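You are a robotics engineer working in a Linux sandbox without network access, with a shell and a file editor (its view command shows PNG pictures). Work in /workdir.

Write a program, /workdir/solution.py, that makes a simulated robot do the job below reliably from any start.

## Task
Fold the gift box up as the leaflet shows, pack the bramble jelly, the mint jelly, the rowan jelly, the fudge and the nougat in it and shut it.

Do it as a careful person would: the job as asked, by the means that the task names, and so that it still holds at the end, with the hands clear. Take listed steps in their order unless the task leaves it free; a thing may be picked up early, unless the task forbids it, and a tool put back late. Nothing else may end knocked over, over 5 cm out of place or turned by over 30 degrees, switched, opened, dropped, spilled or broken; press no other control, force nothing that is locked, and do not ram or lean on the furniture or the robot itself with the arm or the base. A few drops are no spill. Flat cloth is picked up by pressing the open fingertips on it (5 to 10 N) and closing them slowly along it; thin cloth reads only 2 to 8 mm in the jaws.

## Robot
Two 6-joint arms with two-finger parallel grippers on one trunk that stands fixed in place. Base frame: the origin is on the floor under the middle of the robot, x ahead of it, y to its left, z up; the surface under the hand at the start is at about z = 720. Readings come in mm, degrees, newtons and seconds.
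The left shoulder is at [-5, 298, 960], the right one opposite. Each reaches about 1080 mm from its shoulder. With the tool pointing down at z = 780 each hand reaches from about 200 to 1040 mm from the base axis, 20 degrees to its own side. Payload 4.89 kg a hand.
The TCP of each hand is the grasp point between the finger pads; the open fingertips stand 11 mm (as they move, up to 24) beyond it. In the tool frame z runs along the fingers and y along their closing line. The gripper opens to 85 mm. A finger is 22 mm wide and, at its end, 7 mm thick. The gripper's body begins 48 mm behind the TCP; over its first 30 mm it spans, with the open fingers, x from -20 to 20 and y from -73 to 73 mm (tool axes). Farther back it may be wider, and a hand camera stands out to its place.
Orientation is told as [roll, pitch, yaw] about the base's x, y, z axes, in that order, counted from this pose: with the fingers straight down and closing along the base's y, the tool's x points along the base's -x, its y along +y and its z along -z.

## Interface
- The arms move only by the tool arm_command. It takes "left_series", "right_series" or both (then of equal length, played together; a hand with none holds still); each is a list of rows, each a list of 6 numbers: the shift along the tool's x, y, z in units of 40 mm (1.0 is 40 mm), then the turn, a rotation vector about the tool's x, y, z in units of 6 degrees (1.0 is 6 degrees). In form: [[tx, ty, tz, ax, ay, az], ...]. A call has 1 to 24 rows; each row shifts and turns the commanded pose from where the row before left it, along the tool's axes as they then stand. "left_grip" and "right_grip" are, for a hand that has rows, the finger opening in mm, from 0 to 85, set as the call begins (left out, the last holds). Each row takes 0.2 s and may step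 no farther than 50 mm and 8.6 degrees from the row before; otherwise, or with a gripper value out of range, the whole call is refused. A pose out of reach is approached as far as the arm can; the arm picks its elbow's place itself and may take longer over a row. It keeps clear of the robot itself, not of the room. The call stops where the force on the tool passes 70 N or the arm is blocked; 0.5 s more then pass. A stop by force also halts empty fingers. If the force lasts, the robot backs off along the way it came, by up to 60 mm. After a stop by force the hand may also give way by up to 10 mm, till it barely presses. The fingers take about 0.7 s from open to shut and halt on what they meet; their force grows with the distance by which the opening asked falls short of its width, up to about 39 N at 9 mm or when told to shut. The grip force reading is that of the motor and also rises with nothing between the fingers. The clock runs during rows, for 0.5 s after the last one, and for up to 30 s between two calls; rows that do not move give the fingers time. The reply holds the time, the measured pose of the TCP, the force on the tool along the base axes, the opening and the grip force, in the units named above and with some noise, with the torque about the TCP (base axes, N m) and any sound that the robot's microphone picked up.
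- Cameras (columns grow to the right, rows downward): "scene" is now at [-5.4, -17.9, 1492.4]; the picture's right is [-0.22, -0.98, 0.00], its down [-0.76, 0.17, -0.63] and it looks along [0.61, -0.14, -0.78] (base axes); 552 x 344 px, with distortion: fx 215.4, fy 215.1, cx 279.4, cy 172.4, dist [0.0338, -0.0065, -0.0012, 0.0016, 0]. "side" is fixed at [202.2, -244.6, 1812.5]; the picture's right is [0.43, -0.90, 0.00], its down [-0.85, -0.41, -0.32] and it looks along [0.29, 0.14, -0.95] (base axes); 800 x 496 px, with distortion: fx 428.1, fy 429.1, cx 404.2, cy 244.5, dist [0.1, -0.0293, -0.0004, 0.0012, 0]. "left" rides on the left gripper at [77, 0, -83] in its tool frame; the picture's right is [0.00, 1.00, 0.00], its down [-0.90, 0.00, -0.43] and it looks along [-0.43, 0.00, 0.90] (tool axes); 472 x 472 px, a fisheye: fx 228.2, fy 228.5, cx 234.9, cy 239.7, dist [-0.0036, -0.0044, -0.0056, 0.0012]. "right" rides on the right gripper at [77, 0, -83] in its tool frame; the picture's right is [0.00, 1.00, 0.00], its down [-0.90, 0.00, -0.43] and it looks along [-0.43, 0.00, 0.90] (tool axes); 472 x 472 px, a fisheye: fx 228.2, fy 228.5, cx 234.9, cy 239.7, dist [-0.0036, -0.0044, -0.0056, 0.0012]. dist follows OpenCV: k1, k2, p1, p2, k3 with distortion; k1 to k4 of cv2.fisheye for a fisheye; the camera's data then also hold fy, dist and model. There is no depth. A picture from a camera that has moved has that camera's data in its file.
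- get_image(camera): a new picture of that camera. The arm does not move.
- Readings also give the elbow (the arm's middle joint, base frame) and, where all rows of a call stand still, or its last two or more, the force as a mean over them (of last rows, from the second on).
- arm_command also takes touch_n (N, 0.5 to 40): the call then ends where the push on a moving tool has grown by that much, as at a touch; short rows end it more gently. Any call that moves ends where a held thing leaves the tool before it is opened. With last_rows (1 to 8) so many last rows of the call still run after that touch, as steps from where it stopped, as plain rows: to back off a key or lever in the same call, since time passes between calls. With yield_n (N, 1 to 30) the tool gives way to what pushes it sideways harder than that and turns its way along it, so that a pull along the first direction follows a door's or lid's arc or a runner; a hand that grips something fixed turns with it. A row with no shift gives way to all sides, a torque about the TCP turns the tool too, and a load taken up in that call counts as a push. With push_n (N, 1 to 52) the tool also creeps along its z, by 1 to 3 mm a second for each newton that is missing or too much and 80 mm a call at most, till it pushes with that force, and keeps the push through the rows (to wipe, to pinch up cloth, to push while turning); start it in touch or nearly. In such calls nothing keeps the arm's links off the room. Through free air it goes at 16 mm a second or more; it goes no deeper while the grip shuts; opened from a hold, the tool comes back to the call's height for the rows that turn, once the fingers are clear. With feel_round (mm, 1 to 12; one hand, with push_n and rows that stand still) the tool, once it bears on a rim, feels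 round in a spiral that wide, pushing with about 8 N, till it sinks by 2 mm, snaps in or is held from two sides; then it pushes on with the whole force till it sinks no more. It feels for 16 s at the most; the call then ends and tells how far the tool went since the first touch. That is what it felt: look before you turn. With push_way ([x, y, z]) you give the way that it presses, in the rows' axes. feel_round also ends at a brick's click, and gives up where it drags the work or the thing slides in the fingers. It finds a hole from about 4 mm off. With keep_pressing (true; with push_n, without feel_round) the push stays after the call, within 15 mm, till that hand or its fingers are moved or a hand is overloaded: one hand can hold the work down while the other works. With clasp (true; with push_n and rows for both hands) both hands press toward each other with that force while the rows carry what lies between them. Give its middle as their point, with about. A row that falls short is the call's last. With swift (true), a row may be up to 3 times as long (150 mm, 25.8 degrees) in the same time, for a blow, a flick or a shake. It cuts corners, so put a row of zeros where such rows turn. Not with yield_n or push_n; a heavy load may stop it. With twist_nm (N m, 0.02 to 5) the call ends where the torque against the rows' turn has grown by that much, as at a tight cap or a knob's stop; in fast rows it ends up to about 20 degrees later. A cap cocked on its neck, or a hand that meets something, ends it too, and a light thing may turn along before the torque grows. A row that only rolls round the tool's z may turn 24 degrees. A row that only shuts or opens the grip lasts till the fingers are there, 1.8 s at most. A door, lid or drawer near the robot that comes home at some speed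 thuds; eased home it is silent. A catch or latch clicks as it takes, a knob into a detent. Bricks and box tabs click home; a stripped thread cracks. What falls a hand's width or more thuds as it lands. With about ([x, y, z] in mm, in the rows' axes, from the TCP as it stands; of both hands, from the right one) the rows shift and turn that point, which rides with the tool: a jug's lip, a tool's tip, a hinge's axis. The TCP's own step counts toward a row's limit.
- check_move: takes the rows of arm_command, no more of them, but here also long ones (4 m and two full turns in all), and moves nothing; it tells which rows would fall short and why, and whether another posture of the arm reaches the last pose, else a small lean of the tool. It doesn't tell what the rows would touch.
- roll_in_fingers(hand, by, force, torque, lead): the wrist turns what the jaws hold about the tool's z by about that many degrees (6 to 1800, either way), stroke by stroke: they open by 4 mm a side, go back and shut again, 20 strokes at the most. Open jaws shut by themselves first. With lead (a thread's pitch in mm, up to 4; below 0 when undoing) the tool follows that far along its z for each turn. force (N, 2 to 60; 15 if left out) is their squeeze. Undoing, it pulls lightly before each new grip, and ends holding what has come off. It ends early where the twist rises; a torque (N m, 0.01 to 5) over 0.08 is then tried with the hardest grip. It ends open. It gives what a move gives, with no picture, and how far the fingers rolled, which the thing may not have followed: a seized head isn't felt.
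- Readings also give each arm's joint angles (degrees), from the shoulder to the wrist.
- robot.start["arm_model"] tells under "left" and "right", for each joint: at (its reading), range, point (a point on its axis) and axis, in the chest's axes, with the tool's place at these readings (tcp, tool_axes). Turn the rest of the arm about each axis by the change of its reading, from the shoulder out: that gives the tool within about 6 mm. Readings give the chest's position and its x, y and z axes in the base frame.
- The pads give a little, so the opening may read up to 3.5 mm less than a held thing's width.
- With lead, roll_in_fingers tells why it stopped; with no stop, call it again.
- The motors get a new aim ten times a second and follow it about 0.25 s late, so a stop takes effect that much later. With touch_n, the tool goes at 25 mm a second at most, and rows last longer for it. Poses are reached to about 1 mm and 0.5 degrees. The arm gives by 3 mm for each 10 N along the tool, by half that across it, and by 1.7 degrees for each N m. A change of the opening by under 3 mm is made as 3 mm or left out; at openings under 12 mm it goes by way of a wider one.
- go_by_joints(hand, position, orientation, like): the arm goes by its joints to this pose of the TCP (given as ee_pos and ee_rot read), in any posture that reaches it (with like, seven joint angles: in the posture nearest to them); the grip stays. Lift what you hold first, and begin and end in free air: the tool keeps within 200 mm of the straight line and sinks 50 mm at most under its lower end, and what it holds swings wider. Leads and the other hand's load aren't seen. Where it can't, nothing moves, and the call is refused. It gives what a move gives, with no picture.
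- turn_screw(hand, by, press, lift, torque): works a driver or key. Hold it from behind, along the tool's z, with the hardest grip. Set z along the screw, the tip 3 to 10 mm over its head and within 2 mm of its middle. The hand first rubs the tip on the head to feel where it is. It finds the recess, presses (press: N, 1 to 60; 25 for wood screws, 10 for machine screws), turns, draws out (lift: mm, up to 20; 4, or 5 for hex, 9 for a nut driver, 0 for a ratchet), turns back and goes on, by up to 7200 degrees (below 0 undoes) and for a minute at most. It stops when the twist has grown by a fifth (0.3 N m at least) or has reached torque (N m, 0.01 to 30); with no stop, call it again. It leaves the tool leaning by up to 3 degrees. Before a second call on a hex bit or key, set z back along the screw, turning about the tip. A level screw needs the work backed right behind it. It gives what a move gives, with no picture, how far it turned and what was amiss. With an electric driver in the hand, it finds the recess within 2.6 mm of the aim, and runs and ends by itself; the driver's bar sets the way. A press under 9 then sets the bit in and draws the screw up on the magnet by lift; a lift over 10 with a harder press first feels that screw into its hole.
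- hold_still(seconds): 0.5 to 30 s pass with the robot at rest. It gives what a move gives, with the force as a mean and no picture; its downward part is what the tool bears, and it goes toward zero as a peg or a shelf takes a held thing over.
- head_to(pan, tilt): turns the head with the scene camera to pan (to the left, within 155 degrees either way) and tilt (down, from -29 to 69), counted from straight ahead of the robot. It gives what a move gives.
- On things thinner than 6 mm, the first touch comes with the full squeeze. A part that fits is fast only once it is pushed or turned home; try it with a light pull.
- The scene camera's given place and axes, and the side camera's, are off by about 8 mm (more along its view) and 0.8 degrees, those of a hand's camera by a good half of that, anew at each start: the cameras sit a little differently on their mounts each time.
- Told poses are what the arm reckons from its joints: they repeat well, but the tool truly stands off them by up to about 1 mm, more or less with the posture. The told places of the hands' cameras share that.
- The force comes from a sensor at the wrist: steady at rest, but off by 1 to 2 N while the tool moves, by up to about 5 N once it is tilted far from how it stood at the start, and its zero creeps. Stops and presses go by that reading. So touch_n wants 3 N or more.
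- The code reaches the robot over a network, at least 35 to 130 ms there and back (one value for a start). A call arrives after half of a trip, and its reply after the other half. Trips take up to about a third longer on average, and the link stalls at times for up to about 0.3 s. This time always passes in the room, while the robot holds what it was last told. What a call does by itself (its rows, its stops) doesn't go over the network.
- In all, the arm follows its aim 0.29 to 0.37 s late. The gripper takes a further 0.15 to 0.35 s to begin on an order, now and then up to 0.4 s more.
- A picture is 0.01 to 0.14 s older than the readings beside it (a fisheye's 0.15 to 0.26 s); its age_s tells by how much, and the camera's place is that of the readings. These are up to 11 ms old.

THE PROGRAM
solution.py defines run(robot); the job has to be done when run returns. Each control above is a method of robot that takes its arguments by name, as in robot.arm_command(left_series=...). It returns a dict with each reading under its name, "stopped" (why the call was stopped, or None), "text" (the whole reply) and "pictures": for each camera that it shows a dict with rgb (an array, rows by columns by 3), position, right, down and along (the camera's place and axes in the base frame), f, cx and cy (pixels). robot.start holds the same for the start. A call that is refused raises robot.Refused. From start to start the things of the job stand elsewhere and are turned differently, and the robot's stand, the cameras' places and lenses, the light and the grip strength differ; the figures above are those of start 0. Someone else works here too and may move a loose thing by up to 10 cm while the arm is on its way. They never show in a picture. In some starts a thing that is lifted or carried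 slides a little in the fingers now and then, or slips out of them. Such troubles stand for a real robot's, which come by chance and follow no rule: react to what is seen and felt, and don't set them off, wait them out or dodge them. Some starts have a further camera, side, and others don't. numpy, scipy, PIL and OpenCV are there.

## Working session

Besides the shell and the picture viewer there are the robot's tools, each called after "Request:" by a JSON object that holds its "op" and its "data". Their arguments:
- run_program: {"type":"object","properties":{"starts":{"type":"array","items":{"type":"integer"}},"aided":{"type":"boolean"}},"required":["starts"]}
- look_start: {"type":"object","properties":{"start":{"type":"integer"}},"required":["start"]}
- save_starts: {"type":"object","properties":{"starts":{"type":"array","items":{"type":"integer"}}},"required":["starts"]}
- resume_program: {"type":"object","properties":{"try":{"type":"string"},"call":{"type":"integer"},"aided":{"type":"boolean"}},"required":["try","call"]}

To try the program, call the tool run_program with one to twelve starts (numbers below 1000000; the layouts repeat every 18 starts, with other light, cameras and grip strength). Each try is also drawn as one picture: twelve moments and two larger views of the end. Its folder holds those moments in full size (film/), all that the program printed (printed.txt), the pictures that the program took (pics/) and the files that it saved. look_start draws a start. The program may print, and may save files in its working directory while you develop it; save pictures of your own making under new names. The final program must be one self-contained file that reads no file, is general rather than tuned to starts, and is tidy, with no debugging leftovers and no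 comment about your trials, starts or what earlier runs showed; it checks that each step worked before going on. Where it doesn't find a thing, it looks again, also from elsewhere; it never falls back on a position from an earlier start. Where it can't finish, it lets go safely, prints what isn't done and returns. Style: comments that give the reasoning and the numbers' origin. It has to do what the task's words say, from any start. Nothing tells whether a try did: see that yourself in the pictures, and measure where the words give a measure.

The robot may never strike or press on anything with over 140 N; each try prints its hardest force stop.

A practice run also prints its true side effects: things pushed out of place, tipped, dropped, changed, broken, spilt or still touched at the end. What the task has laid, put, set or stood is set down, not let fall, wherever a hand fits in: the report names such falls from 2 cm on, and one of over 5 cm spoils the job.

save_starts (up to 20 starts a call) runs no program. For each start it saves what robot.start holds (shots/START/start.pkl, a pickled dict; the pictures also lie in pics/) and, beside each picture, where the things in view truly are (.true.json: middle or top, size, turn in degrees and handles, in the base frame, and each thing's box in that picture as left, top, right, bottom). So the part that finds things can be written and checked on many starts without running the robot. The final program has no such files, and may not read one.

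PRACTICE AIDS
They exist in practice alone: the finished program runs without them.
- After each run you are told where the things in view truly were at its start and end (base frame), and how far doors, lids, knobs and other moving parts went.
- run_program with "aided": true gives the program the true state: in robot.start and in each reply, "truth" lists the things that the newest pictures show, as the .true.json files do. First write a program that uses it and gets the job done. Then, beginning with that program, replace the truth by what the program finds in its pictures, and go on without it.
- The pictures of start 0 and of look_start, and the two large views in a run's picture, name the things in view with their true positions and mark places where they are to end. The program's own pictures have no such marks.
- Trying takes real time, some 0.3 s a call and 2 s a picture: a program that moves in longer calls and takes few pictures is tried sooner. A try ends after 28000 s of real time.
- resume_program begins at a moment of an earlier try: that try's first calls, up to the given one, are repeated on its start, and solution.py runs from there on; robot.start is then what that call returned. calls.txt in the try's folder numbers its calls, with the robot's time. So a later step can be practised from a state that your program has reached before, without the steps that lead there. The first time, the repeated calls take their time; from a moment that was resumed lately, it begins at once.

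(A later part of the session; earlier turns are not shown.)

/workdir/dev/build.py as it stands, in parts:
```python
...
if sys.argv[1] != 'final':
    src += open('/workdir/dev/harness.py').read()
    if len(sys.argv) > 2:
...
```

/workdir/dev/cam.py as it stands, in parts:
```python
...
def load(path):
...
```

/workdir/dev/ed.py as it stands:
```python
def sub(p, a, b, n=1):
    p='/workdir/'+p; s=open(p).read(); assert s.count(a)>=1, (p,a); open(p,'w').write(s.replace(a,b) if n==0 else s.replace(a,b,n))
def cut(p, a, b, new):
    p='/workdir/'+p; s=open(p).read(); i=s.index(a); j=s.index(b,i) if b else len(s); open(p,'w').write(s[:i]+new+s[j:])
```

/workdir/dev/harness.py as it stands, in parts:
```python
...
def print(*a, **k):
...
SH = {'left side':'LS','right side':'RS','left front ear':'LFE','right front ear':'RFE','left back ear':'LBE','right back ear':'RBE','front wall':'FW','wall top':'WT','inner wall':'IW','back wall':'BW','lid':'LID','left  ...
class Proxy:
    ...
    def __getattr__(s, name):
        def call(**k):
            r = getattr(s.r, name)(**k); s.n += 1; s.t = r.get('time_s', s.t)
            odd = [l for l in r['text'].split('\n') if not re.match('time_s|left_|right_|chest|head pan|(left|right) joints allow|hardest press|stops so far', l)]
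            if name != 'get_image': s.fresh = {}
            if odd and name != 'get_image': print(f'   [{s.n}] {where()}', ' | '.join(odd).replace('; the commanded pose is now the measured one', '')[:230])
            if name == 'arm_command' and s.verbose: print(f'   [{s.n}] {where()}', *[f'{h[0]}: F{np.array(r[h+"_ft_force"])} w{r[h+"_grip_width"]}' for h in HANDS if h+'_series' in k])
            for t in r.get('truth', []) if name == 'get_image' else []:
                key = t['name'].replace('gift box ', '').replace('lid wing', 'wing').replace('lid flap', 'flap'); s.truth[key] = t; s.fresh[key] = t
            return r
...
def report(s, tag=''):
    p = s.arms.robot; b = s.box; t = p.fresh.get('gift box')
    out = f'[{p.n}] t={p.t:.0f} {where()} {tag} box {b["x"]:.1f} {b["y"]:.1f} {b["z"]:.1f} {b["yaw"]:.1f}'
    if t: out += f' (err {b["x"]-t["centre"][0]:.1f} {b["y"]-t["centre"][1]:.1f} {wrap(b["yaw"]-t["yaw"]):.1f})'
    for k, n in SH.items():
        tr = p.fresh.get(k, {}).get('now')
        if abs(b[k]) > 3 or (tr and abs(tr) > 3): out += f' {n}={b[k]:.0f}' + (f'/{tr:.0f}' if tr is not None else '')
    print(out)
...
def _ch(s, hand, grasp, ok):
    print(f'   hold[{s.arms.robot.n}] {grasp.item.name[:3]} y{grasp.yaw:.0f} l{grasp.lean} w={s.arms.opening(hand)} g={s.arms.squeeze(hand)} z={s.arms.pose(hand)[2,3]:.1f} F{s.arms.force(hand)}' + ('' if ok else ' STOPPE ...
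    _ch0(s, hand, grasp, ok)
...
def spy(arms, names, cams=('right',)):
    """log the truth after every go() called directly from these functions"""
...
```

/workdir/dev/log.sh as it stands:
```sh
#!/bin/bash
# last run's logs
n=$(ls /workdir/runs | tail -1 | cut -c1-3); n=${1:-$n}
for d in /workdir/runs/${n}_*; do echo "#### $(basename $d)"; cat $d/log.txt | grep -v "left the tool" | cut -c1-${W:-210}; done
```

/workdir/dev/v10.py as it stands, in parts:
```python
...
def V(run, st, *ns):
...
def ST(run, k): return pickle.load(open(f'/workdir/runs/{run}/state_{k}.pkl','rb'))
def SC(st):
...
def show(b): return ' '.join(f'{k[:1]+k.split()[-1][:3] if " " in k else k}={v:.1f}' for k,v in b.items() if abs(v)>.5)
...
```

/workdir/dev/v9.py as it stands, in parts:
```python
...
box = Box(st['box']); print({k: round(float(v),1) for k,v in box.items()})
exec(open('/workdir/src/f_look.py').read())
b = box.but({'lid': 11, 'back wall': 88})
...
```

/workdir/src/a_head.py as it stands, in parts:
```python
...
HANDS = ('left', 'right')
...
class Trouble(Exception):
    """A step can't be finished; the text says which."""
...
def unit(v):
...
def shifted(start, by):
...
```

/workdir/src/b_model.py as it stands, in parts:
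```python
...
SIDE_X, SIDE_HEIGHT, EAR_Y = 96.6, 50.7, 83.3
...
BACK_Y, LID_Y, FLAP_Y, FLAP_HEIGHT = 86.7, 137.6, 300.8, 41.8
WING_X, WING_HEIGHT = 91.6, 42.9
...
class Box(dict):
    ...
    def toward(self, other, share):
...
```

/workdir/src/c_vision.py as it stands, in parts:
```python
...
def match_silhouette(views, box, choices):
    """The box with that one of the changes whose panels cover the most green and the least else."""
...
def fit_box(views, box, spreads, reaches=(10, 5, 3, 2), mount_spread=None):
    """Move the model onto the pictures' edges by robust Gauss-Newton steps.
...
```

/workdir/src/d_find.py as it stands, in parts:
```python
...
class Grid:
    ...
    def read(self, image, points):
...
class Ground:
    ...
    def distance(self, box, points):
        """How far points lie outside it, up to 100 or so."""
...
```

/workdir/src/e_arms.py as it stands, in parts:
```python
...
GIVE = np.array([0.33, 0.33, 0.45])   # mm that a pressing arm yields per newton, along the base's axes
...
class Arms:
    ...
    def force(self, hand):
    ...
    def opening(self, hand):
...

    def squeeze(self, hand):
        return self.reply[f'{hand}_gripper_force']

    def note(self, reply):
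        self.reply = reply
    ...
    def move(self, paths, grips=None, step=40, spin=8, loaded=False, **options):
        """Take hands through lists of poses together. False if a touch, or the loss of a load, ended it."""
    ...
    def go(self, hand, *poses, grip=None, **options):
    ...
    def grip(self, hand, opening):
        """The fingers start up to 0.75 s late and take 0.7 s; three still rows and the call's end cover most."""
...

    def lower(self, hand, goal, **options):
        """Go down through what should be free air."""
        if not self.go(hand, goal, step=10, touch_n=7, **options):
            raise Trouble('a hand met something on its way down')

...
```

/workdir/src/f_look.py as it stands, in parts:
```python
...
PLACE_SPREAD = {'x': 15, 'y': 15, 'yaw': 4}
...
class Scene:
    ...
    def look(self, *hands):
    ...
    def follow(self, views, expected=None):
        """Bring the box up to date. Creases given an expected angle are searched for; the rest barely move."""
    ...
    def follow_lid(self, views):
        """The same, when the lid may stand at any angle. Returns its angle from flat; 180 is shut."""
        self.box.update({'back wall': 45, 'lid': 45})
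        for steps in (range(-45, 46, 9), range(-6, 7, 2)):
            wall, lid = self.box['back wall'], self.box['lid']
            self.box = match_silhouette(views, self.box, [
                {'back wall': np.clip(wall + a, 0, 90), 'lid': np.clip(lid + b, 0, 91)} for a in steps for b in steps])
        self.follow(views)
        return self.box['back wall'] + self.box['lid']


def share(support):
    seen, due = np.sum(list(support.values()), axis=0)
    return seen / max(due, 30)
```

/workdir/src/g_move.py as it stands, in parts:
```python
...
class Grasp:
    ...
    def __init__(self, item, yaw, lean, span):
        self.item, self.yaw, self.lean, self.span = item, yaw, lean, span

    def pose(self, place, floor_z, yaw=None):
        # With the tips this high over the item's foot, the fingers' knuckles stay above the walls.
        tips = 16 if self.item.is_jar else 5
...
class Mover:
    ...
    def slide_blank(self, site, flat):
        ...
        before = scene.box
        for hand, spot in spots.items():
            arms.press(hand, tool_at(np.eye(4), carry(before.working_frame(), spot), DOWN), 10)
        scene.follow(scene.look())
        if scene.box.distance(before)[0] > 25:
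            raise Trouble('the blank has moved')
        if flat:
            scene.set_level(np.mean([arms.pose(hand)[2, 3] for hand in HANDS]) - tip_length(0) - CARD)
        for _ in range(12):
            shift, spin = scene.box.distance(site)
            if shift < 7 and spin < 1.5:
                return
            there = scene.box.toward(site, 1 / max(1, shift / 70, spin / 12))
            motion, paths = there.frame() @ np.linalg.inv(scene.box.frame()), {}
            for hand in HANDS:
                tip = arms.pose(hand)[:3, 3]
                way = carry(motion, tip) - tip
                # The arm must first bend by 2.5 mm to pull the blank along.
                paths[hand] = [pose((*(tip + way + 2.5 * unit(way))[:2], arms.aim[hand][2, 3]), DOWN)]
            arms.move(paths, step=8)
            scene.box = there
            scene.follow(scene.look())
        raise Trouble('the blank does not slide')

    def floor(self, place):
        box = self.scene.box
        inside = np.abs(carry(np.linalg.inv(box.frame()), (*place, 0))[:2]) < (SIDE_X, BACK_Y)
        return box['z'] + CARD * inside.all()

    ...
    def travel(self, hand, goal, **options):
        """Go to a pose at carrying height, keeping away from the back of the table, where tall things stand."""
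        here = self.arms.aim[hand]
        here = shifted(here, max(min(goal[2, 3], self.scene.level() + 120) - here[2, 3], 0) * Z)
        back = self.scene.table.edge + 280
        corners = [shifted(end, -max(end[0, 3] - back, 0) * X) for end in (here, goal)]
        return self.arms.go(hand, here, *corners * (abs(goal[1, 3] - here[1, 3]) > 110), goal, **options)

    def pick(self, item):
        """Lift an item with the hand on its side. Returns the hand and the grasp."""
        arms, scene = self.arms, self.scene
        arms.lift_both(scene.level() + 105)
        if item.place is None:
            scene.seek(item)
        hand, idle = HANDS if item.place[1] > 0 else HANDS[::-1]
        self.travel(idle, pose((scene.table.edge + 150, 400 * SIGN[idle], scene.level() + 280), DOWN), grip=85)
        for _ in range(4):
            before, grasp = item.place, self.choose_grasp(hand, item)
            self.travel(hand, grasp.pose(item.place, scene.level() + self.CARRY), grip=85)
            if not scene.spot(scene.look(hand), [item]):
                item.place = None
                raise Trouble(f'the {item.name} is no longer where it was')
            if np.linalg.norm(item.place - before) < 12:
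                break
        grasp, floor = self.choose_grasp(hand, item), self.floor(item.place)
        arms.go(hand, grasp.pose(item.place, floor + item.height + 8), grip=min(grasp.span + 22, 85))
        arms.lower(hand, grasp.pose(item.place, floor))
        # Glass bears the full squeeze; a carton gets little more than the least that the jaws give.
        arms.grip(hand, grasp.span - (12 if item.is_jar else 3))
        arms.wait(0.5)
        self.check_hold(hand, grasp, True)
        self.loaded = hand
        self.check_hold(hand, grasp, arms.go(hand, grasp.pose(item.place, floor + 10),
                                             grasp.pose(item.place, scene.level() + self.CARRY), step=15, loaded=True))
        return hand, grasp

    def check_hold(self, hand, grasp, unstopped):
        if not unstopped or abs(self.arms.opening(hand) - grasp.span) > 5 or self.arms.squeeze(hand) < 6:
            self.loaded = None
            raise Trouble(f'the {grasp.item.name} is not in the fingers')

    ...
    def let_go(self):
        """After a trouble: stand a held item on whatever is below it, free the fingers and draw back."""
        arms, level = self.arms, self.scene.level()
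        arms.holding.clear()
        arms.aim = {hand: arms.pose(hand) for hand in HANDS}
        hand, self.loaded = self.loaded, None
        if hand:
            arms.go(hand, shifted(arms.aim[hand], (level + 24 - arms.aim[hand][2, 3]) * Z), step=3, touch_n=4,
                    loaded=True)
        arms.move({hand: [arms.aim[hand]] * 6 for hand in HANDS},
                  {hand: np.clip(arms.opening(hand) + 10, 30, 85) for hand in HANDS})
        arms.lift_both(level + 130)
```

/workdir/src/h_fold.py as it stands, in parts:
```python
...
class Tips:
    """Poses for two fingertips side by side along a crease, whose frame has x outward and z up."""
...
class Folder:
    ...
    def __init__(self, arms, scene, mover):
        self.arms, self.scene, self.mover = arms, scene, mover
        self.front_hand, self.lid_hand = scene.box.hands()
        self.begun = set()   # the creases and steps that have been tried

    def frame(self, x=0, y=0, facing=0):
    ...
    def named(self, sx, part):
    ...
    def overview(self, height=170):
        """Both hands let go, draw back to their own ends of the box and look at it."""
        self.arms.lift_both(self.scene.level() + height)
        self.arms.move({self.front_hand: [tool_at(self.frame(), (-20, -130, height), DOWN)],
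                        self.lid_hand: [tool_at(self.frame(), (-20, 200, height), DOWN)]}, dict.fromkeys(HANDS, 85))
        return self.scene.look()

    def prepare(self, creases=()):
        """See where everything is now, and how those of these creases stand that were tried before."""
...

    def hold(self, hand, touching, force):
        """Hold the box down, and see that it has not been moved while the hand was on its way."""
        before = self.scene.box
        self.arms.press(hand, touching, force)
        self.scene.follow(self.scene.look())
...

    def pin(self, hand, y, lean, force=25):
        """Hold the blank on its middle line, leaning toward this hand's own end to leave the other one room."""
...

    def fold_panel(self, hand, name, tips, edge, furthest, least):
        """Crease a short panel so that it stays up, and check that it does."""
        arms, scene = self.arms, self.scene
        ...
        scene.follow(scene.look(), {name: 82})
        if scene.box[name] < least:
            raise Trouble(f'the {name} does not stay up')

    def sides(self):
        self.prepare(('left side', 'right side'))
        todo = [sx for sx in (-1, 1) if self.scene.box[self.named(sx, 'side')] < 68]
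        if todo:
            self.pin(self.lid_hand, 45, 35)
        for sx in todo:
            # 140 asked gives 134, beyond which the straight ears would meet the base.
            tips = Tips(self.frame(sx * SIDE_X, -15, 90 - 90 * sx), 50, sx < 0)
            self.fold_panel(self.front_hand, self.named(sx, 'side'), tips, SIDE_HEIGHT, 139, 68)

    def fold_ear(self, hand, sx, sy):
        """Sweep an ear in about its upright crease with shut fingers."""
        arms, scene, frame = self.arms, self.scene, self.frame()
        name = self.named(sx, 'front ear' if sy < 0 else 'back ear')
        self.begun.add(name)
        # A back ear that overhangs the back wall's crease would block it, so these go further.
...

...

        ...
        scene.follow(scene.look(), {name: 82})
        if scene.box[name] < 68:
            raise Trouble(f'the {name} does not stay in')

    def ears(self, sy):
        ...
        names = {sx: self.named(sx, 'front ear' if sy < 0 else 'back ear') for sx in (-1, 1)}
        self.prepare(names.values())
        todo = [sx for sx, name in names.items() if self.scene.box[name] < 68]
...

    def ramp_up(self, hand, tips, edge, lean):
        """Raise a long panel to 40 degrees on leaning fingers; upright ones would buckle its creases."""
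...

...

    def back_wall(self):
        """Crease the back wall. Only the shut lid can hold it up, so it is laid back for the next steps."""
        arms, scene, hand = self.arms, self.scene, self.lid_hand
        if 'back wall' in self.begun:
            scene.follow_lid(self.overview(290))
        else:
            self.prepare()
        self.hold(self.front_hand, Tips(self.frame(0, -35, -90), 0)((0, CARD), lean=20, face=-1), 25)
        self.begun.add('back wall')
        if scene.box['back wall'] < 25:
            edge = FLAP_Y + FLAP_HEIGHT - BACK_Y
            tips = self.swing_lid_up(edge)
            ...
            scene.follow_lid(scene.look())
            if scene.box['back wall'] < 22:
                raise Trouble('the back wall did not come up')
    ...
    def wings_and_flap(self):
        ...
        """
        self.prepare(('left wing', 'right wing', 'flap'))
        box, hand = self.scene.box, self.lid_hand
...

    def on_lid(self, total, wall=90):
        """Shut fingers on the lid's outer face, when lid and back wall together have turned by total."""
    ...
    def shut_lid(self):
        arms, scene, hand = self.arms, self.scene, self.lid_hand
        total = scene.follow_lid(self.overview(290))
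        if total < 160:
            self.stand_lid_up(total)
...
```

```bash
cd /workdir && python3 - <<'E'
exec(open('/workdir/dev/ed.py').read())
p='src/g_move.py'
sub(p,'''        return self.arms.go(hand, here, *corners * (abs(goal[1, 3] - here[1, 3]) > 110), goal, **options)''',
'''        return self.arms.go(hand, here, *(corners if abs(goal[1, 3] - here[1, 3]) > 110 else []), goal, **options)''')
sub(p,'''        arms.aim = {hand: arms.pose(hand) for hand in HANDS}
''','')
cut(p,'''        for _ in range(12):''','    def floor','''        for _ in range(12):
            shift, spin = scene.box.distance(site)
            if shift < 7 and spin < 2:
                return
            there = scene.box.toward(site, 1 / max(1, shift / 70, spin / 12))
            motion, paths = there.frame() @ np.linalg.inv(scene.box.frame()), {}
            for hand in HANDS:
                # Start from where the hand would only press down. It must bend by 2 mm before the blank follows.
                slack = shifted(arms.aim[hand], GIVE * (arms.force(hand) - 10 * Z))
                moved = motion @ slack
                paths[hand] = [shifted(moved, 2 * unit(moved[:3, 3] - slack[:3, 3]))]
            arms.move(paths, step=8)
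            scene.box = there
            scene.follow(scene.look())
        raise Trouble('the blank does not slide')

''')
sub('src/e_arms.py','''    def lower(self''','''    def settle(self):
        """At rest in free air the measured poses are the commanded ones, which undoes any drift."""
        self.aim = {hand: self.pose(hand) for hand in HANDS}

    def lower(self''')
p='src/f_look.py'
cut(p,'''        self.box.update({'back wall': 45, 'lid': 45})''','def share','''        fits = []
        for wall in range(0, 91, 10):
            # The silhouette tells little more than the sum of the two angles; the edges then tell them apart.
            box = match_silhouette(views, self.box, [{'back wall': wall, 'lid': lid} for lid in range(0, 93, 3)])
            fits.append(fit_box(views, box, {**PLACE_SPREAD, 'back wall': 5, 'lid': 5}, (8, 4, 2)))
        self.box, _ = max(fits, key=lambda fit: sum(2 * seen - due for seen, due in fit[1].values()))
        self.follow(views)
        return self.box['back wall'] + self.box['lid']


''')
p='src/h_fold.py'
sub(p,'''        return self.scene.look()

    def prepare''','''        views = self.scene.look()
        self.arms.settle()
        return views

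    def prepare''')
sub(p,'''    def hold(self''','''    def verify(self, least):
        """Check that each of these creases stays folded by at least its angle."""
        self.scene.follow(self.overview(), {name: self.scene.box[name] for name in least})
        for name, angle in least.items():
            if self.scene.box[name] < angle:
                raise Trouble(f'the {name} does not stay folded')

    def hold(self''')
sub(p,'''tips, edge, furthest, least):
        """Crease a short panel so that it stays up, and check that it does."""''','''tips, edge, furthest):
        """Crease a short panel so that it stays up."""''')
sub(p,'''        if scene.box[name] < least:
            raise Trouble(f'the {name} does not stay up')
''','')
sub(p,'''        if scene.box[name] < 68:
            raise Trouble(f'the {name} does not stay in')
''','')
cut(p,'    def sides(self)','    def fold_ear','''    def sides(self):
        least = {'left side': 68, 'right side': 68}
        self.prepare(least)
        self.pin(self.lid_hand, 45, 35)
        for sx in (-1, 1):
            name = self.named(sx, 'side')
            if self.scene.box[name] < least[name]:
                # 139 asked gives 135, beyond which the straight ears would meet the base.
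                tips = Tips(self.frame(sx * SIDE_X, -15, 90 - 90 * sx), 50, sx < 0)
                self.fold_panel(self.front_hand, name, tips, SIDE_HEIGHT, 139)
        self.verify(least)

''')
sub(p,'''    def fold_ear(self, hand, sx, sy):''','''    def fold_ear(self, hand, name, sx, sy):''')
sub(p,'''        name = self.named(sx, 'front ear' if sy < 0 else 'back ear')
        self.begun''','''        self.begun''')
cut(p,'''        self.prepare(names.values())''','    def ramp_up','''        least = dict.fromkeys(names.values(), 68)
        self.prepare(least)
        self.pin(holder, -40 * sy, 35, 15)
        for sx, name in names.items():
            if self.scene.box[name] < least[name]:
                self.fold_ear(worker, name, sx, sy)
        self.verify(least)

''')
cut(p,'''        self.prepare(('left wing', 'right wing', 'flap'))''','    def on_lid','''        least = {'left wing': 85, 'right wing': 85, 'flap': 68}
        self.prepare(least)
        self.pin(self.front_hand, 175, 25)
        for sx in (-1, 1):
            name = self.named(sx, 'wing')
            if self.scene.box[name] < least[name]:
                tips = Tips(self.frame(sx * WING_X, 240, 90 - 90 * sx), 44, sx < 0)
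                self.fold_panel(self.lid_hand, name, tips, WING_HEIGHT - 1, 157)
        if self.scene.box['flap'] < least['flap']:
            self.fold_panel(self.lid_hand, 'flap', Tips(self.frame(0, FLAP_Y, 90), 50), FLAP_HEIGHT, 136)
        self.verify(least)

''')
sub(p,"if scene.box['back wall'] < 25:\n            edge","if scene.box['back wall'] < 18:\n            edge")
sub(p,"if scene.box['back wall'] < 22:","if scene.box['back wall'] < 18:   # it springs back to about 30")
E
cat > dev/t.py <<'E'
exec(open('/workdir/dev/v10.py').read())
for r,nss in (('047_start13',((296,297),(305,306),(317,318),(341,342))),):
  for ns in nss:
    st=ST(r,6); sc=SC(st); t=time.time(); print(sc.follow_lid(V(r,st,*ns)), show(sc.box), time.time()-t)
st = pickle.load(open('/workdir/runs/044_start13/state_pack.pkl','rb')); sc=SC(st); print(sc.follow_lid(V('045_start13',st,428,429)), show(sc.box))
for ns in ((437,438),(442,443),(467,468)):
    try: print(sc.follow_lid(V('046_start13',st,*ns)), show(sc.box))
    except Trouble as e: print(e, show(sc.box))
E
python3 dev/t.py; python3 dev/build.py x1 047_start13 8
```

```text
30.992524815885396 fwal=88.4 wtop=92.0 iwal=87.0 bwal=28.7 lid=2.3 lsid=89.5 lear=90.0 lear=79.2 rsid=88.3 rear=89.9 rear=85.5 x=725.0 y=-66.7 z=719.6 yaw=-0.7 1.037773609161377
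29.252837733924974 fwal=88.9 wtop=92.0 iwal=87.0 bwal=30.9 lid=-1.7 lsid=90.1 lear=90.0 lear=79.2 rsid=90.2 rear=90.0 rear=86.5 x=724.5 y=-67.7 z=719.6 yaw=-0.7 1.0381355285644531
29.130276160826543 fwal=88.6 wtop=92.0 iwal=87.0 bwal=30.9 lid=-1.7 lsid=90.1 lear=90.0 lear=79.1 rsid=90.1 rear=90.0 rear=87.0 x=725.4 y=-67.6 z=719.6 yaw=-0.6 1.0933122634887695
35.4779563192071 fwal=89.6 wtop=92.0 iwal=87.0 bwal=31.1 lid=4.4 lsid=89.2 lear=90.0 lear=79.2 rsid=88.4 rear=90.0 rear=85.3 x=724.3 y=-66.9 z=719.6 yaw=-0.8 1.0441808700561523
100.21258118889025 fwal=86.8 wtop=87.0 iwal=92.0 bwal=91.6 lid=8.6 flap=77.0 lsid=88.9 lear=90.0 lear=90.8 lwin=79.8 rsid=88.8 rear=90.0 rear=90.4 rwin=75.6 x=706.5 y=-89.8 z=719.6 yaw=-1.6
the box does not look as it should fwal=86.8 wtop=87.0 iwal=92.0 bwal=19.5 lid=90.6 flap=77.0 lsid=88.9 lear=90.0 lear=90.8 lwin=79.8 rsid=88.8 rear=90.0 rear=90.4 rwin=75.6 x=707.3 y=-83.5 z=719.6 yaw=-2.5
the box does not look as it should fwal=86.8 wtop=87.0 iwal=92.0 bwal=80.0 lid=42.8 flap=77.0 lsid=88.9 lear=90.0 lear=90.8 lwin=79.8 rsid=88.8 rear=90.0 rear=90.4 rwin=75.6 x=705.0 y=-78.0 z=719.6 yaw=1.1
the box does not look as it should fwal=86.8 wtop=87.0 iwal=92.0 bwal=11.6 lid=91.8 flap=77.0 lsid=88.9 lear=90.0 lear=90.8 lwin=79.8 rsid=88.8 rear=90.0 rear=90.4 rwin=75.6 x=704.4 y=-78.6 z=719.6 yaw=1.3
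/workdir/runs/047_start13/state_8.pkl call 362
```

```bash
cd /workdir && python3 - <<'E'
exec(open('/workdir/dev/ed.py').read())
sub('src/h_fold.py','''        total = scene.follow_lid(self.overview(290))
        if total < 160:''','''        total = self.find_lid('lid')
        if total < 160:''')
sub('src/h_fold.py','''        if 'back wall' in self.begun:
            scene.follow_lid(self.overview(290))
        else:
            self.prepare()
''','''        if 'back wall' not in self.begun:
            self.prepare()
        self.find_lid('back wall')
''')
sub('src/h_fold.py','''        self.begun.add('back wall')
''','')
sub('src/h_fold.py','''    def back_wall(self)''','''    def find_lid(self, step):
        """Look at the box and return the lid's angle from flat. After a failed try it may stand anyhow."""
        if step in self.begun:
            return self.scene.follow_lid(self.overview(290))
        self.scene.follow(self.overview())
        self.begun.add(step)
        return 0

    def back_wall(self)''')
import pickle
st=pickle.load(open('runs/044_start13/state_pack.pkl','rb')); st.update(at=7,begun={'left wing','right wing','flap'},site=dict(st['box']),clicks=2)
pickle.dump(st,open('runs/044_start13/state_w.pkl','wb'))
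E
python3 dev/build.py x1 044 w
```

```text
/workdir/runs/044_start13/state_w.pkl call 353
```

Request:
{"op": "resume_program", "data": {"try": "044_start13", "call": 353, "aided": true}}

```text
start 13: the program ran to its end; ended at 1006 s after 184 calls; force stops 0; side effects: none; picture: runs/048_start13/film.png
truly, at the start (base frame, mm): gift box middle [712.0, -84.0, 721.0], turned -2.0 degrees; bramble jelly middle [566.0, -392.0, 741.0], turned 47.0 degrees; gift box inside top [712.0, -83.0, 723.0], turned -2.0 degrees; mint jelly middle [852.0, -454.0, 741.0], turned -39.0 degrees; rowan jelly middle [759.0, -348.0, 741.0], turned 115.0 degrees; fudge middle [606.0, 310.0, 732.0], turned -125.0 degrees; nougat middle [900.0, 342.0, 732.0], turned 74.0 degrees; gift box left lid wing middle [608.0, 142.0, 721.0], turned to 0.0 degrees (shut 90.0, open 0.0); gift box left back ear middle [594.0, 31.0, 721.0], turned to 0.0 degrees (shut 90.0, open 0.0); gift box lid middle [720.0, 135.0, 721.0], turned to 0.0 degrees (shut 90.0, open 0.0); gift box back wall middle [716.0, 28.0, 721.0], turned to -0.0 degrees (shut 90.0, open 0.0); gift box left side middle [590.0, -80.0, 721.0], turned to 0.0 degrees (shut 90.0, open 0.0); gift box left front ear middle [586.0, -193.0, 721.0], turned to -0.0 degrees (shut 90.0, open 0.0); gift box inner wall middle [706.0, -254.0, 721.0], turned to -0.0 degrees (shut 90.0, open 0.0); gift box lid flap middle [723.0, 237.0, 721.0], turned to 0.0 degrees (shut 90.0, open 0.0); gift box wall top middle [707.0, -226.0, 721.0], turned to -0.0 degrees (shut 90.0, open 0.0)
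truly, at the end (base frame, mm): gift box middle [704.0, -89.0, 721.0], turned -2.0 degrees; bramble jelly middle [649.0, -52.0, 744.0], turned 46.0 degrees; gift box inside top [704.0, -88.0, 723.0], turned -2.0 degrees; mint jelly middle [706.0, -52.0, 744.0], turned -41.0 degrees; rowan jelly middle [764.0, -54.0, 744.0], turned 112.0 degrees; fudge middle [607.0, 309.0, 732.0], turned -125.0 degrees; nougat middle [900.0, 342.0, 732.0], turned 74.0 degrees; gift box lid flap middle [712.0, 215.0, 747.0], turned to 79.4 degrees (shut 90.0, open 0.0); gift box left lid wing middle [620.0, 135.0, 744.0], turned to 95.0 degrees (shut 90.0, open 0.0); gift box lid middle [710.0, 130.0, 725.0], turned to -0.7 degrees (shut 90.0, open 0.0); gift box right lid wing middle [800.0, 130.0, 744.0], turned to 94.2 degrees (shut 90.0, open 0.0); gift box wall top middle [702.0, -173.0, 772.0], turned to 94.4 degrees (shut 90.0, open 0.0); gift box back wall middle [707.0, 23.0, 722.0], turned to 1.8 degrees (shut 90.0, open 0.0); gift box left back ear middle [638.0, -4.0, 747.0], turned to 90.5 degrees (shut 90.0, open 0.0); gift box front wall middle [702.0, -176.0, 747.0], turned to 89.5 degrees (shut 90.0, open 0.0); gift box inner wall middle [702.0, -169.0, 747.0], turned to 84.8 degrees (shut 90.0, open 0.0)
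truly, parts that move: gift box left lid wing turns from 90 (shut) to 0 (open) degrees: 0 at the start, 0 to 159.2 on the way, 95 at the end; gift box left back ear turns from 90 (shut) to 0 (open) degrees: 0 at the start, 0 to 90.5 on the way, 90.5 at the end; gift box lid turns from 90 (shut) to 0 (open) degrees: 0 at the start, -0.8 to 0 on the way, -0.7 at the end; gift box back wall turns from 90 (shut) to 0 (open) degrees: -0 at the start, -0 to 1.8 on the way, 1.8 at the end; gift box left side turns from 90 (shut) to 0 (open) degrees: 0 at the start, 0 to 89.7 on the way, 89.7 at the end; gift box left front ear turns from 90 (shut) to 0 (open) degrees: -0 at the start, -0 to 89.6 on the way, 89.6 at the end; gift box inner wall turns from 90 (shut) to 0 (open) degrees: -0 at the start, -0 to 84.8 on the way, 84.8 at the end; gift box lid flap turns from 90 (shut) to 0 (open) degrees: 0 at the start, 0 to 79.4 on the way, 79.4 at the end
```

```bash
cd /workdir; W=200 dev/log.sh | sed 's/LS=[0-9/]* RS=[0-9/]* LFE=[0-9/]* RFE=[0-9/]* LBE=[0-9/]* RBE=[0-9/]* FW=[0-9/]* WT=[0-9/]* IW=[0-9/]*//' | head -120
```

```text
#### 048_start13
== 7 fold up the lid's wings and flap: call 353 t=0
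[358] t=708 wings_and_flap:1385>prepare:1110 0.69 box 707.9 -88.3 719.6 -1.4 (err 1.9 -0.3 0.6)  LW=80/80 RW=75/79 FL=78/79
   spot[363] row at [ 759. -347.] err [0. 1.] z741.0
   hold[368] row y0 l0 w=42.9 g=27.6 z=758.0 F[ 0.  -0.4  0. ]
   hold[369] row y0 l0 w=42.9 g=27.3 z=837.7 F[-0.4  0.9 -1.4]
   hold[370] row y0 l0 w=42.9 g=27.6 z=838.2 F[ 0.   0.6 -1.5]
   [372] _flap:1385>prepare:1112>make_room:876>park:1008>set_down:986 stopped in row 9 (right hand): the force on the tool changed by as much as was asked; the commanded pose now lies on the row's lin
   hold[372] row y0 l0 w=42.9 g=27.9 z=758.1 F[-0.2  0.8  0.4]
   spot[379] row at [ 764. -383.] err [-1.  1.] z741.0
[384] t=751 wings_and_flap:1385>prepare:1113 0.68 box 707.8 -88.3 719.6 -1.4 (err 1.8 -0.3 0.6)  LW=80/80 RW=75/79 FL=78/79
[392] t=762 wings_and_flap:1386>pin:1133>hold:1126 0.57 box 708.1 -88.4 719.6 -1.3 (err 2.1 -0.4 0.7)  LW=81/80 RW=76/79 FL=79/79
[406] t=796 wings_and_flap:1391>fold_panel:1187 0.54 box 707.5 -87.2 719.6 -1.5 (err 1.5 0.8 0.5)  LW=94/95 RW=77/79 FL=80/79
[418] t=827 wings_and_flap:1391>fold_panel:1187 0.74 box 707.6 -87.0 719.6 -1.5 (err 1.6 1.0 0.5)  LW=95/95 RW=93/94 FL=81/79
[423] t=833 wings_and_flap:1394>verify:1117 0.54 box 705.9 -89.2 719.6 -1.4 (err 1.9 -0.2 0.6)  LW=108/95 RW=90/94 FL=78/79
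== 8 pack the bramble jelly: call 423 t=833
   spot[428] bra at [ 566. -391.] err [0. 1.] z741.0
   hold[433] bra y0 l0 w=42.2 g=27.3 z=758.2 F[-0.3  0.4  0.4]
   hold[434] bra y0 l0 w=42.2 g=27.6 z=837.2 F[-0.4  0.5 -1.9]
   hold[435] bra y0 l0 w=42.2 g=27.7 z=838.5 F[ 0.2  0.2 -1.6]
[438] t=858 pack:1025 0.53 box 704.6 -88.8 719.6 -1.7 (err 0.6 0.2 0.3)  LW=108/95 RW=90 FL=82
   [440] pack:1028>set_down:986 stopped in row 9 (right hand): the force on the tool changed by as much as was asked; the commanded pose now lies on the row's line, as far along as the tool got
   hold[440] bra y0 l0 w=42.2 g=27.6 z=761.0 F[ 0.3  0.5 -0.1]
   spot[447] bra at [651. -50.] err [2. 2.] z744.0
== 9 pack the mint jelly: call 447 t=874
   spot[452] min at [ 852. -453.] err [0. 1.] z741.0
   hold[457] min y0 l0 w=42.5 g=27.7 z=757.8 F[-0.4  0.3  0. ]
   hold[458] min y0 l0 w=42.5 g=27.8 z=837.7 F[ 0.   0.7 -2. ]
   hold[459] min y0 l0 w=42.5 g=27.5 z=837.8 F[ 0.1 -0.3 -1.5]
[462] t=897 pack:1025 0.54 box 704.7 -88.5 719.6 -1.8 (err 0.7 0.5 0.2)  LW=108 RW=91 FL=83
   [464] pack:1028>set_down:986 stopped in row 9 (right hand): the force on the tool changed by as much as was asked; the commanded pose now lies on the row's line, as far along as the tool got
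   hold[464] min y0 l0 w=42.5 g=27.9 z=761.1 F[0.4 0.4 0.1]
   spot[471] min at [708. -51.] err [2. 1.] z744.0
== 10 pack the rowan jelly: call 471 t=912
   spot[476] row at [ 765. -382.] err [0. 2.] z741.0
   hold[481] row y0 l0 w=42.9 g=27.8 z=759.5 F[ 0.3 -0.2  0.1]
   hold[482] row y0 l0 w=42.9 g=27.9 z=839.1 F[-0.5  0.3 -1.5]
   hold[483] row y0 l0 w=42.9 g=27.6 z=838.4 F[-0.1  0.2 -1.8]
[486] t=934 pack:1025 0.53 box 704.9 -88.6 719.6 -1.8 (err 0.9 0.4 0.2)  LW=108 RW=91 FL=83
   [488] pack:1028>set_down:986 stopped in row 9 (right hand): the force on the tool changed by as much as was asked; the commanded pose now lies on the row's line, as far along as the tool got
   hold[488] row y0 l0 w=42.9 g=27.8 z=762.3 F[0.3 0.5 0.4]
   spot[495] row at [765. -53.] err [1. 1.] z744.0
== 11 pack the fudge: call 495 t=950
   spot[500] fud at [607. 309.] err [ 1. -1.] -1 z732.0
   hold[505] fud y54 l0 w=41.4 g=5.2 z=747.7 F[ 0.  -0.4  0.3]
TROUBLE pack the fudge : the fudge is not in the fingers ['<lambda>:1468', 'pack:1015', 'pick:971', '_ch:1523', 'check_hold:980']
   TT[507]  LBE=90.5 FW=89.5 WT=94.4 IW=84.8 LW=95.0 RW=94.2 FL=79.4 lF[ 0.  -0.4  0.3] rF[ 0.3  0.4 -0.5]
   spot[514] fud at [607. 309.] err [ 1. -1.] -1 z732.0
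   hold[519] fud y54 l0 w=41.4 g=5.6 z=747.4 F[ 0.3 -0.2  0.7]
TROUBLE pack the fudge : the fudge is not in the fingers ['<lambda>:1468', 'pack:1015', 'pick:971', '_ch:1523', 'check_hold:980']
   TT[521]  LBE=90.5 FW=89.5 WT=94.4 IW=84.8 LW=95.0 RW=94.2 FL=79.4 lF[ 0.3 -0.2  0.7] rF[-0.1  0.1 -0.8]
   spot[528] fud at [607. 309.] err [ 1. -1.] -1 z732.0
   hold[533] fud y54 l0 w=41.4 g=4.9 z=747.6 F[-0.2 -0.2  0.7]
TROUBLE pack the fudge : the fudge is not in the fingers ['<lambda>:1468', 'pack:1015', 'pick:971', '_ch:1523', 'check_hold:980']
   TT[535]  LBE=90.5 FW=89.5 WT=94.4 IW=84.8 LW=95.0 RW=94.2 FL=79.4 lF[-0.2 -0.2  0.7] rF[-0.1  0.3 -0.6]
GIVE UP
```

```bash
cd /workdir && python3 - <<'E'
exec(open('/workdir/dev/ed.py').read())
p='src/g_move.py'
sub(p,'''        self.item, self.yaw, self.lean, self.span = item, yaw, lean, span
''','''        self.item, self.yaw, self.lean, self.span = item, yaw, lean, span
        # Glass bears the full squeeze. A carton gets about 6 N, which is plenty for its weight.
        self.squeezed = span - (12 if item.is_jar else 3.5)
''')
sub(p,'''        # Glass bears the full squeeze; a carton gets little more than the least that the jaws give.
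        arms.grip(hand, grasp.span - (12 if item.is_jar else 3))
''','''        arms.grip(hand, grasp.squeezed)
''')
sub(p,'''abs(self.arms.opening(hand) - grasp.span) > 5 or self.arms.squeeze(hand) < 6:''','''not grasp.squeezed + 1.2 < self.arms.opening(hand) < grasp.span + 4:''')
sub('src/e_arms.py','''    def squeeze(self, hand):
        return self.reply[f'{hand}_gripper_force']

''','')
sub('dev/harness.py','s.arms.squeeze(hand)','s.arms.reply[hand+"_gripper_force"]')
sub('src/h_fold.py','(-20, -130, height)','(45, -135, height)')
sub('src/h_fold.py','(-20, 200, height)','(45, 200, height)')
sub('src/h_fold.py','''draw back to their own ends of the box and look at it."""''','''and look at the box from where they see no panel edge-on."""''')
sub('dev/harness.py','''    for k, n in SH.items():
        tr = p.fresh.get(k, {}).get('now')
        if abs(b[k]) > 3 or (tr and abs(tr) > 3): out''','''    for k, n in SH.items():
        tr = p.fresh.get(k, {}).get('now')
        if (abs(b[k]) > 3 or (tr and abs(tr) > 3)) and not (abs(b[k] - 90) < 6 and abs((tr or 90) - 90) < 6 and n not in ('BW', 'LID')): out''')
sub('dev/harness.py','''.replace('; the commanded pose is now the measured one', '')''','''.split('; the commanded pose')[0].replace('the force on the tool changed by as much as was asked', 'TOUCH')''')
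E
cat > dev/x2.py <<'E'
exec_ = None
E
cat dev/x1.py > dev/x2.py; cat >> dev/x2.py <<'E'
TRIES = 2
def hook(arms, scene, mover):
    spy(arms, ('shut_lid', 'tuck_flap'), ('left', 'right', 'side'))
E
python3 dev/build.py x2 048 11
```

```text
/workdir/runs/048_start13/state_11.pkl call 495
```

Request:
{"op": "resume_program", "data": {"try": "048_start13", "call": 495, "aided": true}}

```text
start 13: the program ran to its end; ended at 1131 s after 117 calls; force stops 0; side effects: none; picture: runs/049_start13/film.png
truly, at the start (base frame, mm): gift box middle [712.0, -84.0, 721.0], turned -2.0 degrees; bramble jelly middle [566.0, -392.0, 741.0], turned 47.0 degrees; gift box inside top [712.0, -83.0, 723.0], turned -2.0 degrees; mint jelly middle [852.0, -454.0, 741.0], turned -39.0 degrees; rowan jelly middle [759.0, -348.0, 741.0], turned 115.0 degrees; fudge middle [606.0, 310.0, 732.0], turned -125.0 degrees; nougat middle [900.0, 342.0, 732.0], turned 74.0 degrees; gift box left lid wing middle [608.0, 142.0, 721.0], turned to 0.0 degrees (shut 90.0, open 0.0); gift box left back ear middle [594.0, 31.0, 721.0], turned to 0.0 degrees (shut 90.0, open 0.0); gift box lid middle [720.0, 135.0, 721.0], turned to 0.0 degrees (shut 90.0, open 0.0); gift box back wall middle [716.0, 28.0, 721.0], turned to -0.0 degrees (shut 90.0, open 0.0); gift box left side middle [590.0, -80.0, 721.0], turned to 0.0 degrees (shut 90.0, open 0.0); gift box left front ear middle [586.0, -193.0, 721.0], turned to -0.0 degrees (shut 90.0, open 0.0); gift box inner wall middle [706.0, -254.0, 721.0], turned to -0.0 degrees (shut 90.0, open 0.0); gift box lid flap middle [723.0, 237.0, 721.0], turned to 0.0 degrees (shut 90.0, open 0.0); gift box wall top middle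 [707.0, -226.0, 721.0], turned to -0.0 degrees (shut 90.0, open 0.0)
truly, at the end (base frame, mm): gift box middle [704.0, -92.0, 721.0], turned -2.0 degrees; gift box inside top [704.0, -90.0, 723.0], turned -2.0 degrees; gift box wall top middle [702.0, -175.0, 772.0], turned to 94.2 degrees (shut 90.0, open 0.0); gift box lid flap middle [702.0, -167.0, 752.0], turned to 87.4 degrees (shut 90.0, open 0.0); gift box front wall middle [702.0, -178.0, 747.0], turned to 89.5 degrees (shut 90.0, open 0.0); gift box inner wall middle [702.0, -171.0, 747.0], turned to 85.0 degrees (shut 90.0, open 0.0); gift box lid middle [705.0, -84.0, 773.0], turned to 92.2 degrees (shut 90.0, open 0.0); gift box back wall middle [707.0, -4.0, 747.0], turned to 87.6 degrees (shut 90.0, open 0.0); gift box right lid wing middle [795.0, -90.0, 753.0], turned to 94.2 degrees (shut 90.0, open 0.0); gift box right side middle [801.0, -94.0, 747.0], turned to 89.8 degrees (shut 90.0, open 0.0); gift box left lid wing middle [614.0, -85.0, 753.0], turned to 95.0 degrees (shut 90.0, open 0.0); gift box left side middle [608.0, -89.0, 747.0], turned to 89.8 degrees (shut 90.0, open 0.0); leaflet middle [1112.0, -165.0, 853.0], turned -89.0 degrees
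truly, parts that move: gift box left lid wing turns from 90 (shut) to 0 (open) degrees: 0 at the start, 0 to 159.2 on the way, 95 at the end; gift box left back ear turns from 90 (shut) to 0 (open) degrees: 0 at the start, 0 to 90.5 on the way, 90.5 at the end; gift box lid turns from 90 (shut) to 0 (open) degrees: 0 at the start, -1.7 to 92.2 on the way, 92.2 at the end; gift box back wall turns from 90 (shut) to 0 (open) degrees: -0 at the start, -0 to 90.5 on the way, 87.6 at the end; gift box left side turns from 90 (shut) to 0 (open) degrees: 0 at the start, 0 to 89.8 on the way, 89.8 at the end; gift box left front ear turns from 90 (shut) to 0 (open) degrees: -0 at the start, -0 to 90.5 on the way, 90.5 at the end; gift box inner wall turns from 90 (shut) to 0 (open) degrees: -0 at the start, -0 to 85 on the way, 85 at the end; gift box lid flap turns from 90 (shut) to 0 (open) degrees: 0 at the start, 0 to 105.9 on the way, 87.4 at the end
```

```bash
cd /workdir; W=200 dev/log.sh | sed 's/ [LR]S=[0-9./]*//g; s/ [LR][FB]E=[0-9./]*//g'
```

```text
#### 049_start13
== 11 pack the fudge: call 495 t=0
   spot[500] fud at [607. 309.] err [ 1. -1.] -1 z732.0
   hold[505] fud y54 l0 w=41.4 g=7.7 z=747.5 F[ 0.  -0.2  0.3]
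   hold[506] fud y54 l0 w=41.4 g=6.9 z=827.3 F[ 0.3 -0.7 -1.3]
   hold[507] fud y54 l0 w=41.4 g=7.3 z=827.2 F[ 0.  -0.5 -1.3]
[510] t=973 pack:1023 0.61 box 704.3 -90.1 719.6 -1.4 (err 0.3 -1.1 0.6) LW=108 FL=83
   [512] pack:1026>set_down:984 stopped in row 9 (left hand): TOUCH
   hold[512] fud y54 l0 w=41.1 g=7.1 z=750.8 F[-0.2 -0.2  0.6]
   spot[519] fud at [ 672. -115.] err [1. 0.] 1 z735.0
== 12 pack the nougat: call 519 t=989
   spot[524] nou at [901. 340.] err [ 1. -2.] -1 z732.0
   hold[529] nou y73 l0 w=41.4 g=5.9 z=748.3 F[0.1 0.  0.3]
   hold[530] nou y73 l0 w=41.4 g=5.8 z=828.2 F[-0.5 -0.5 -1.2]
   hold[531] nou y73 l0 w=41.4 g=6.0 z=826.7 F[-0.3  0.1 -0.7]
[534] t=1012 pack:1023 0.64 box 704.7 -90.8 719.6 -1.7 (err 0.7 -1.8 0.3) LW=108 FL=83
   [536] pack:1026>set_down:984 stopped in row 9 (left hand): TOUCH
   hold[536] nou y73 l0 w=41.4 g=6.5 z=751.0 F[ 0.4 -0.1  0.3]
   spot[543] nou at [ 737. -118.] err [1. 0.] 1 z735.0
== 13 shut the lid: call 543 t=1028
[548] t=1034 shut_lid:1438>find_lid:1346 0.62 box 705.5 -89.1 719.6 -1.5 (err 1.5 -0.1 0.5) LW=108 FL=78/79
[555] t=1045 shut_lid:1440>stand_lid_up:1409>hold:1124 0.55 box 704.8 -88.6 719.6 -1.6 (err 0.8 0.4 0.4) LW=108 FL=79
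[567] t=1073 shut_lid:1440>stand_lid_up:1418>follow_lid:803 0.66 box 704.8 -90.2 719.6 -1.7 (err 0.8 1.8 0.3) BW=92 LID=9/9 LW=108/95 FL=78/79
   TT[575] tuck_flap:1424 w=0.0 FW=90.4 WT=94.2 IW=85.0 LID=43.8 LW=95.0 RW=94.2 FL=79.4 lF[-0.2  2.3  1.7] rF[-2.  -0.3 27. ]
   TT[580] tuck_flap:1427 w=0.0 FW=89.5 WT=94.2 IW=85.0 BW=90.5 LID=44.1 LW=95.0 RW=94.2 FL=79.4 lF[-0.5  2.6  1.4] rF[ 0.   0.1 -0.4]
   TT[584] tuck_flap:1428 w=0.0 FW=89.5 WT=94.2 IW=85.0 LID=67.6 LW=95.0 RW=94.2 FL=79.4 lF[-0.3  1.8  1.2] rF[ 0.3  0.1 -0.6]
   TT[588] tuck_flap:1429 w=0.0 FW=89.5 WT=94.2 IW=85.0 LID=67.5 LW=95.0 RW=94.2 FL=99.3 lF[-0.6  2.3  1.9] rF[ 0.4 -1.9 -0.4]
   TT[593] tuck_flap:1434 w=0.0 FW=89.5 WT=94.2 IW=85.0 LID=80.3 LW=95.0 RW=94.2 FL=95.6 lF[-0.3  2.   1.8] rF[ 0.4  0.1 -0.4]
   TT[598] shut_lid:1444 w=0.0 FW=89.5 WT=94.2 IW=85.0 LID=91.8 LW=95.0 RW=94.2 FL=88.4 lF[-5.6  3.3 21.3] rF[ 0.2  0.4 -0.7]
   TT[604] shut_lid:1446 w=0.0 FW=89.5 WT=94.2 IW=85.0 LID=92.2 LW=95.0 RW=94.2 FL=87.4 lF[-0.1  0.9  0.2] rF[-0.2  0.  -0.6]
[609] t=1124 shut_lid:1448>follow_lid:803 0.64 box 705.8 -92.4 719.6 -1.6 (err 1.8 -0.4 0.4) BW=86/88 LID=90/92
   TT[612] END FW=89.5 WT=94.2 IW=85.0 BW=87.6 LID=92.2 LW=95.0 RW=94.2 FL=87.4 lF[-0.3 -0.3 -0.2] rF[-0.2  0.3 -0.4]
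```

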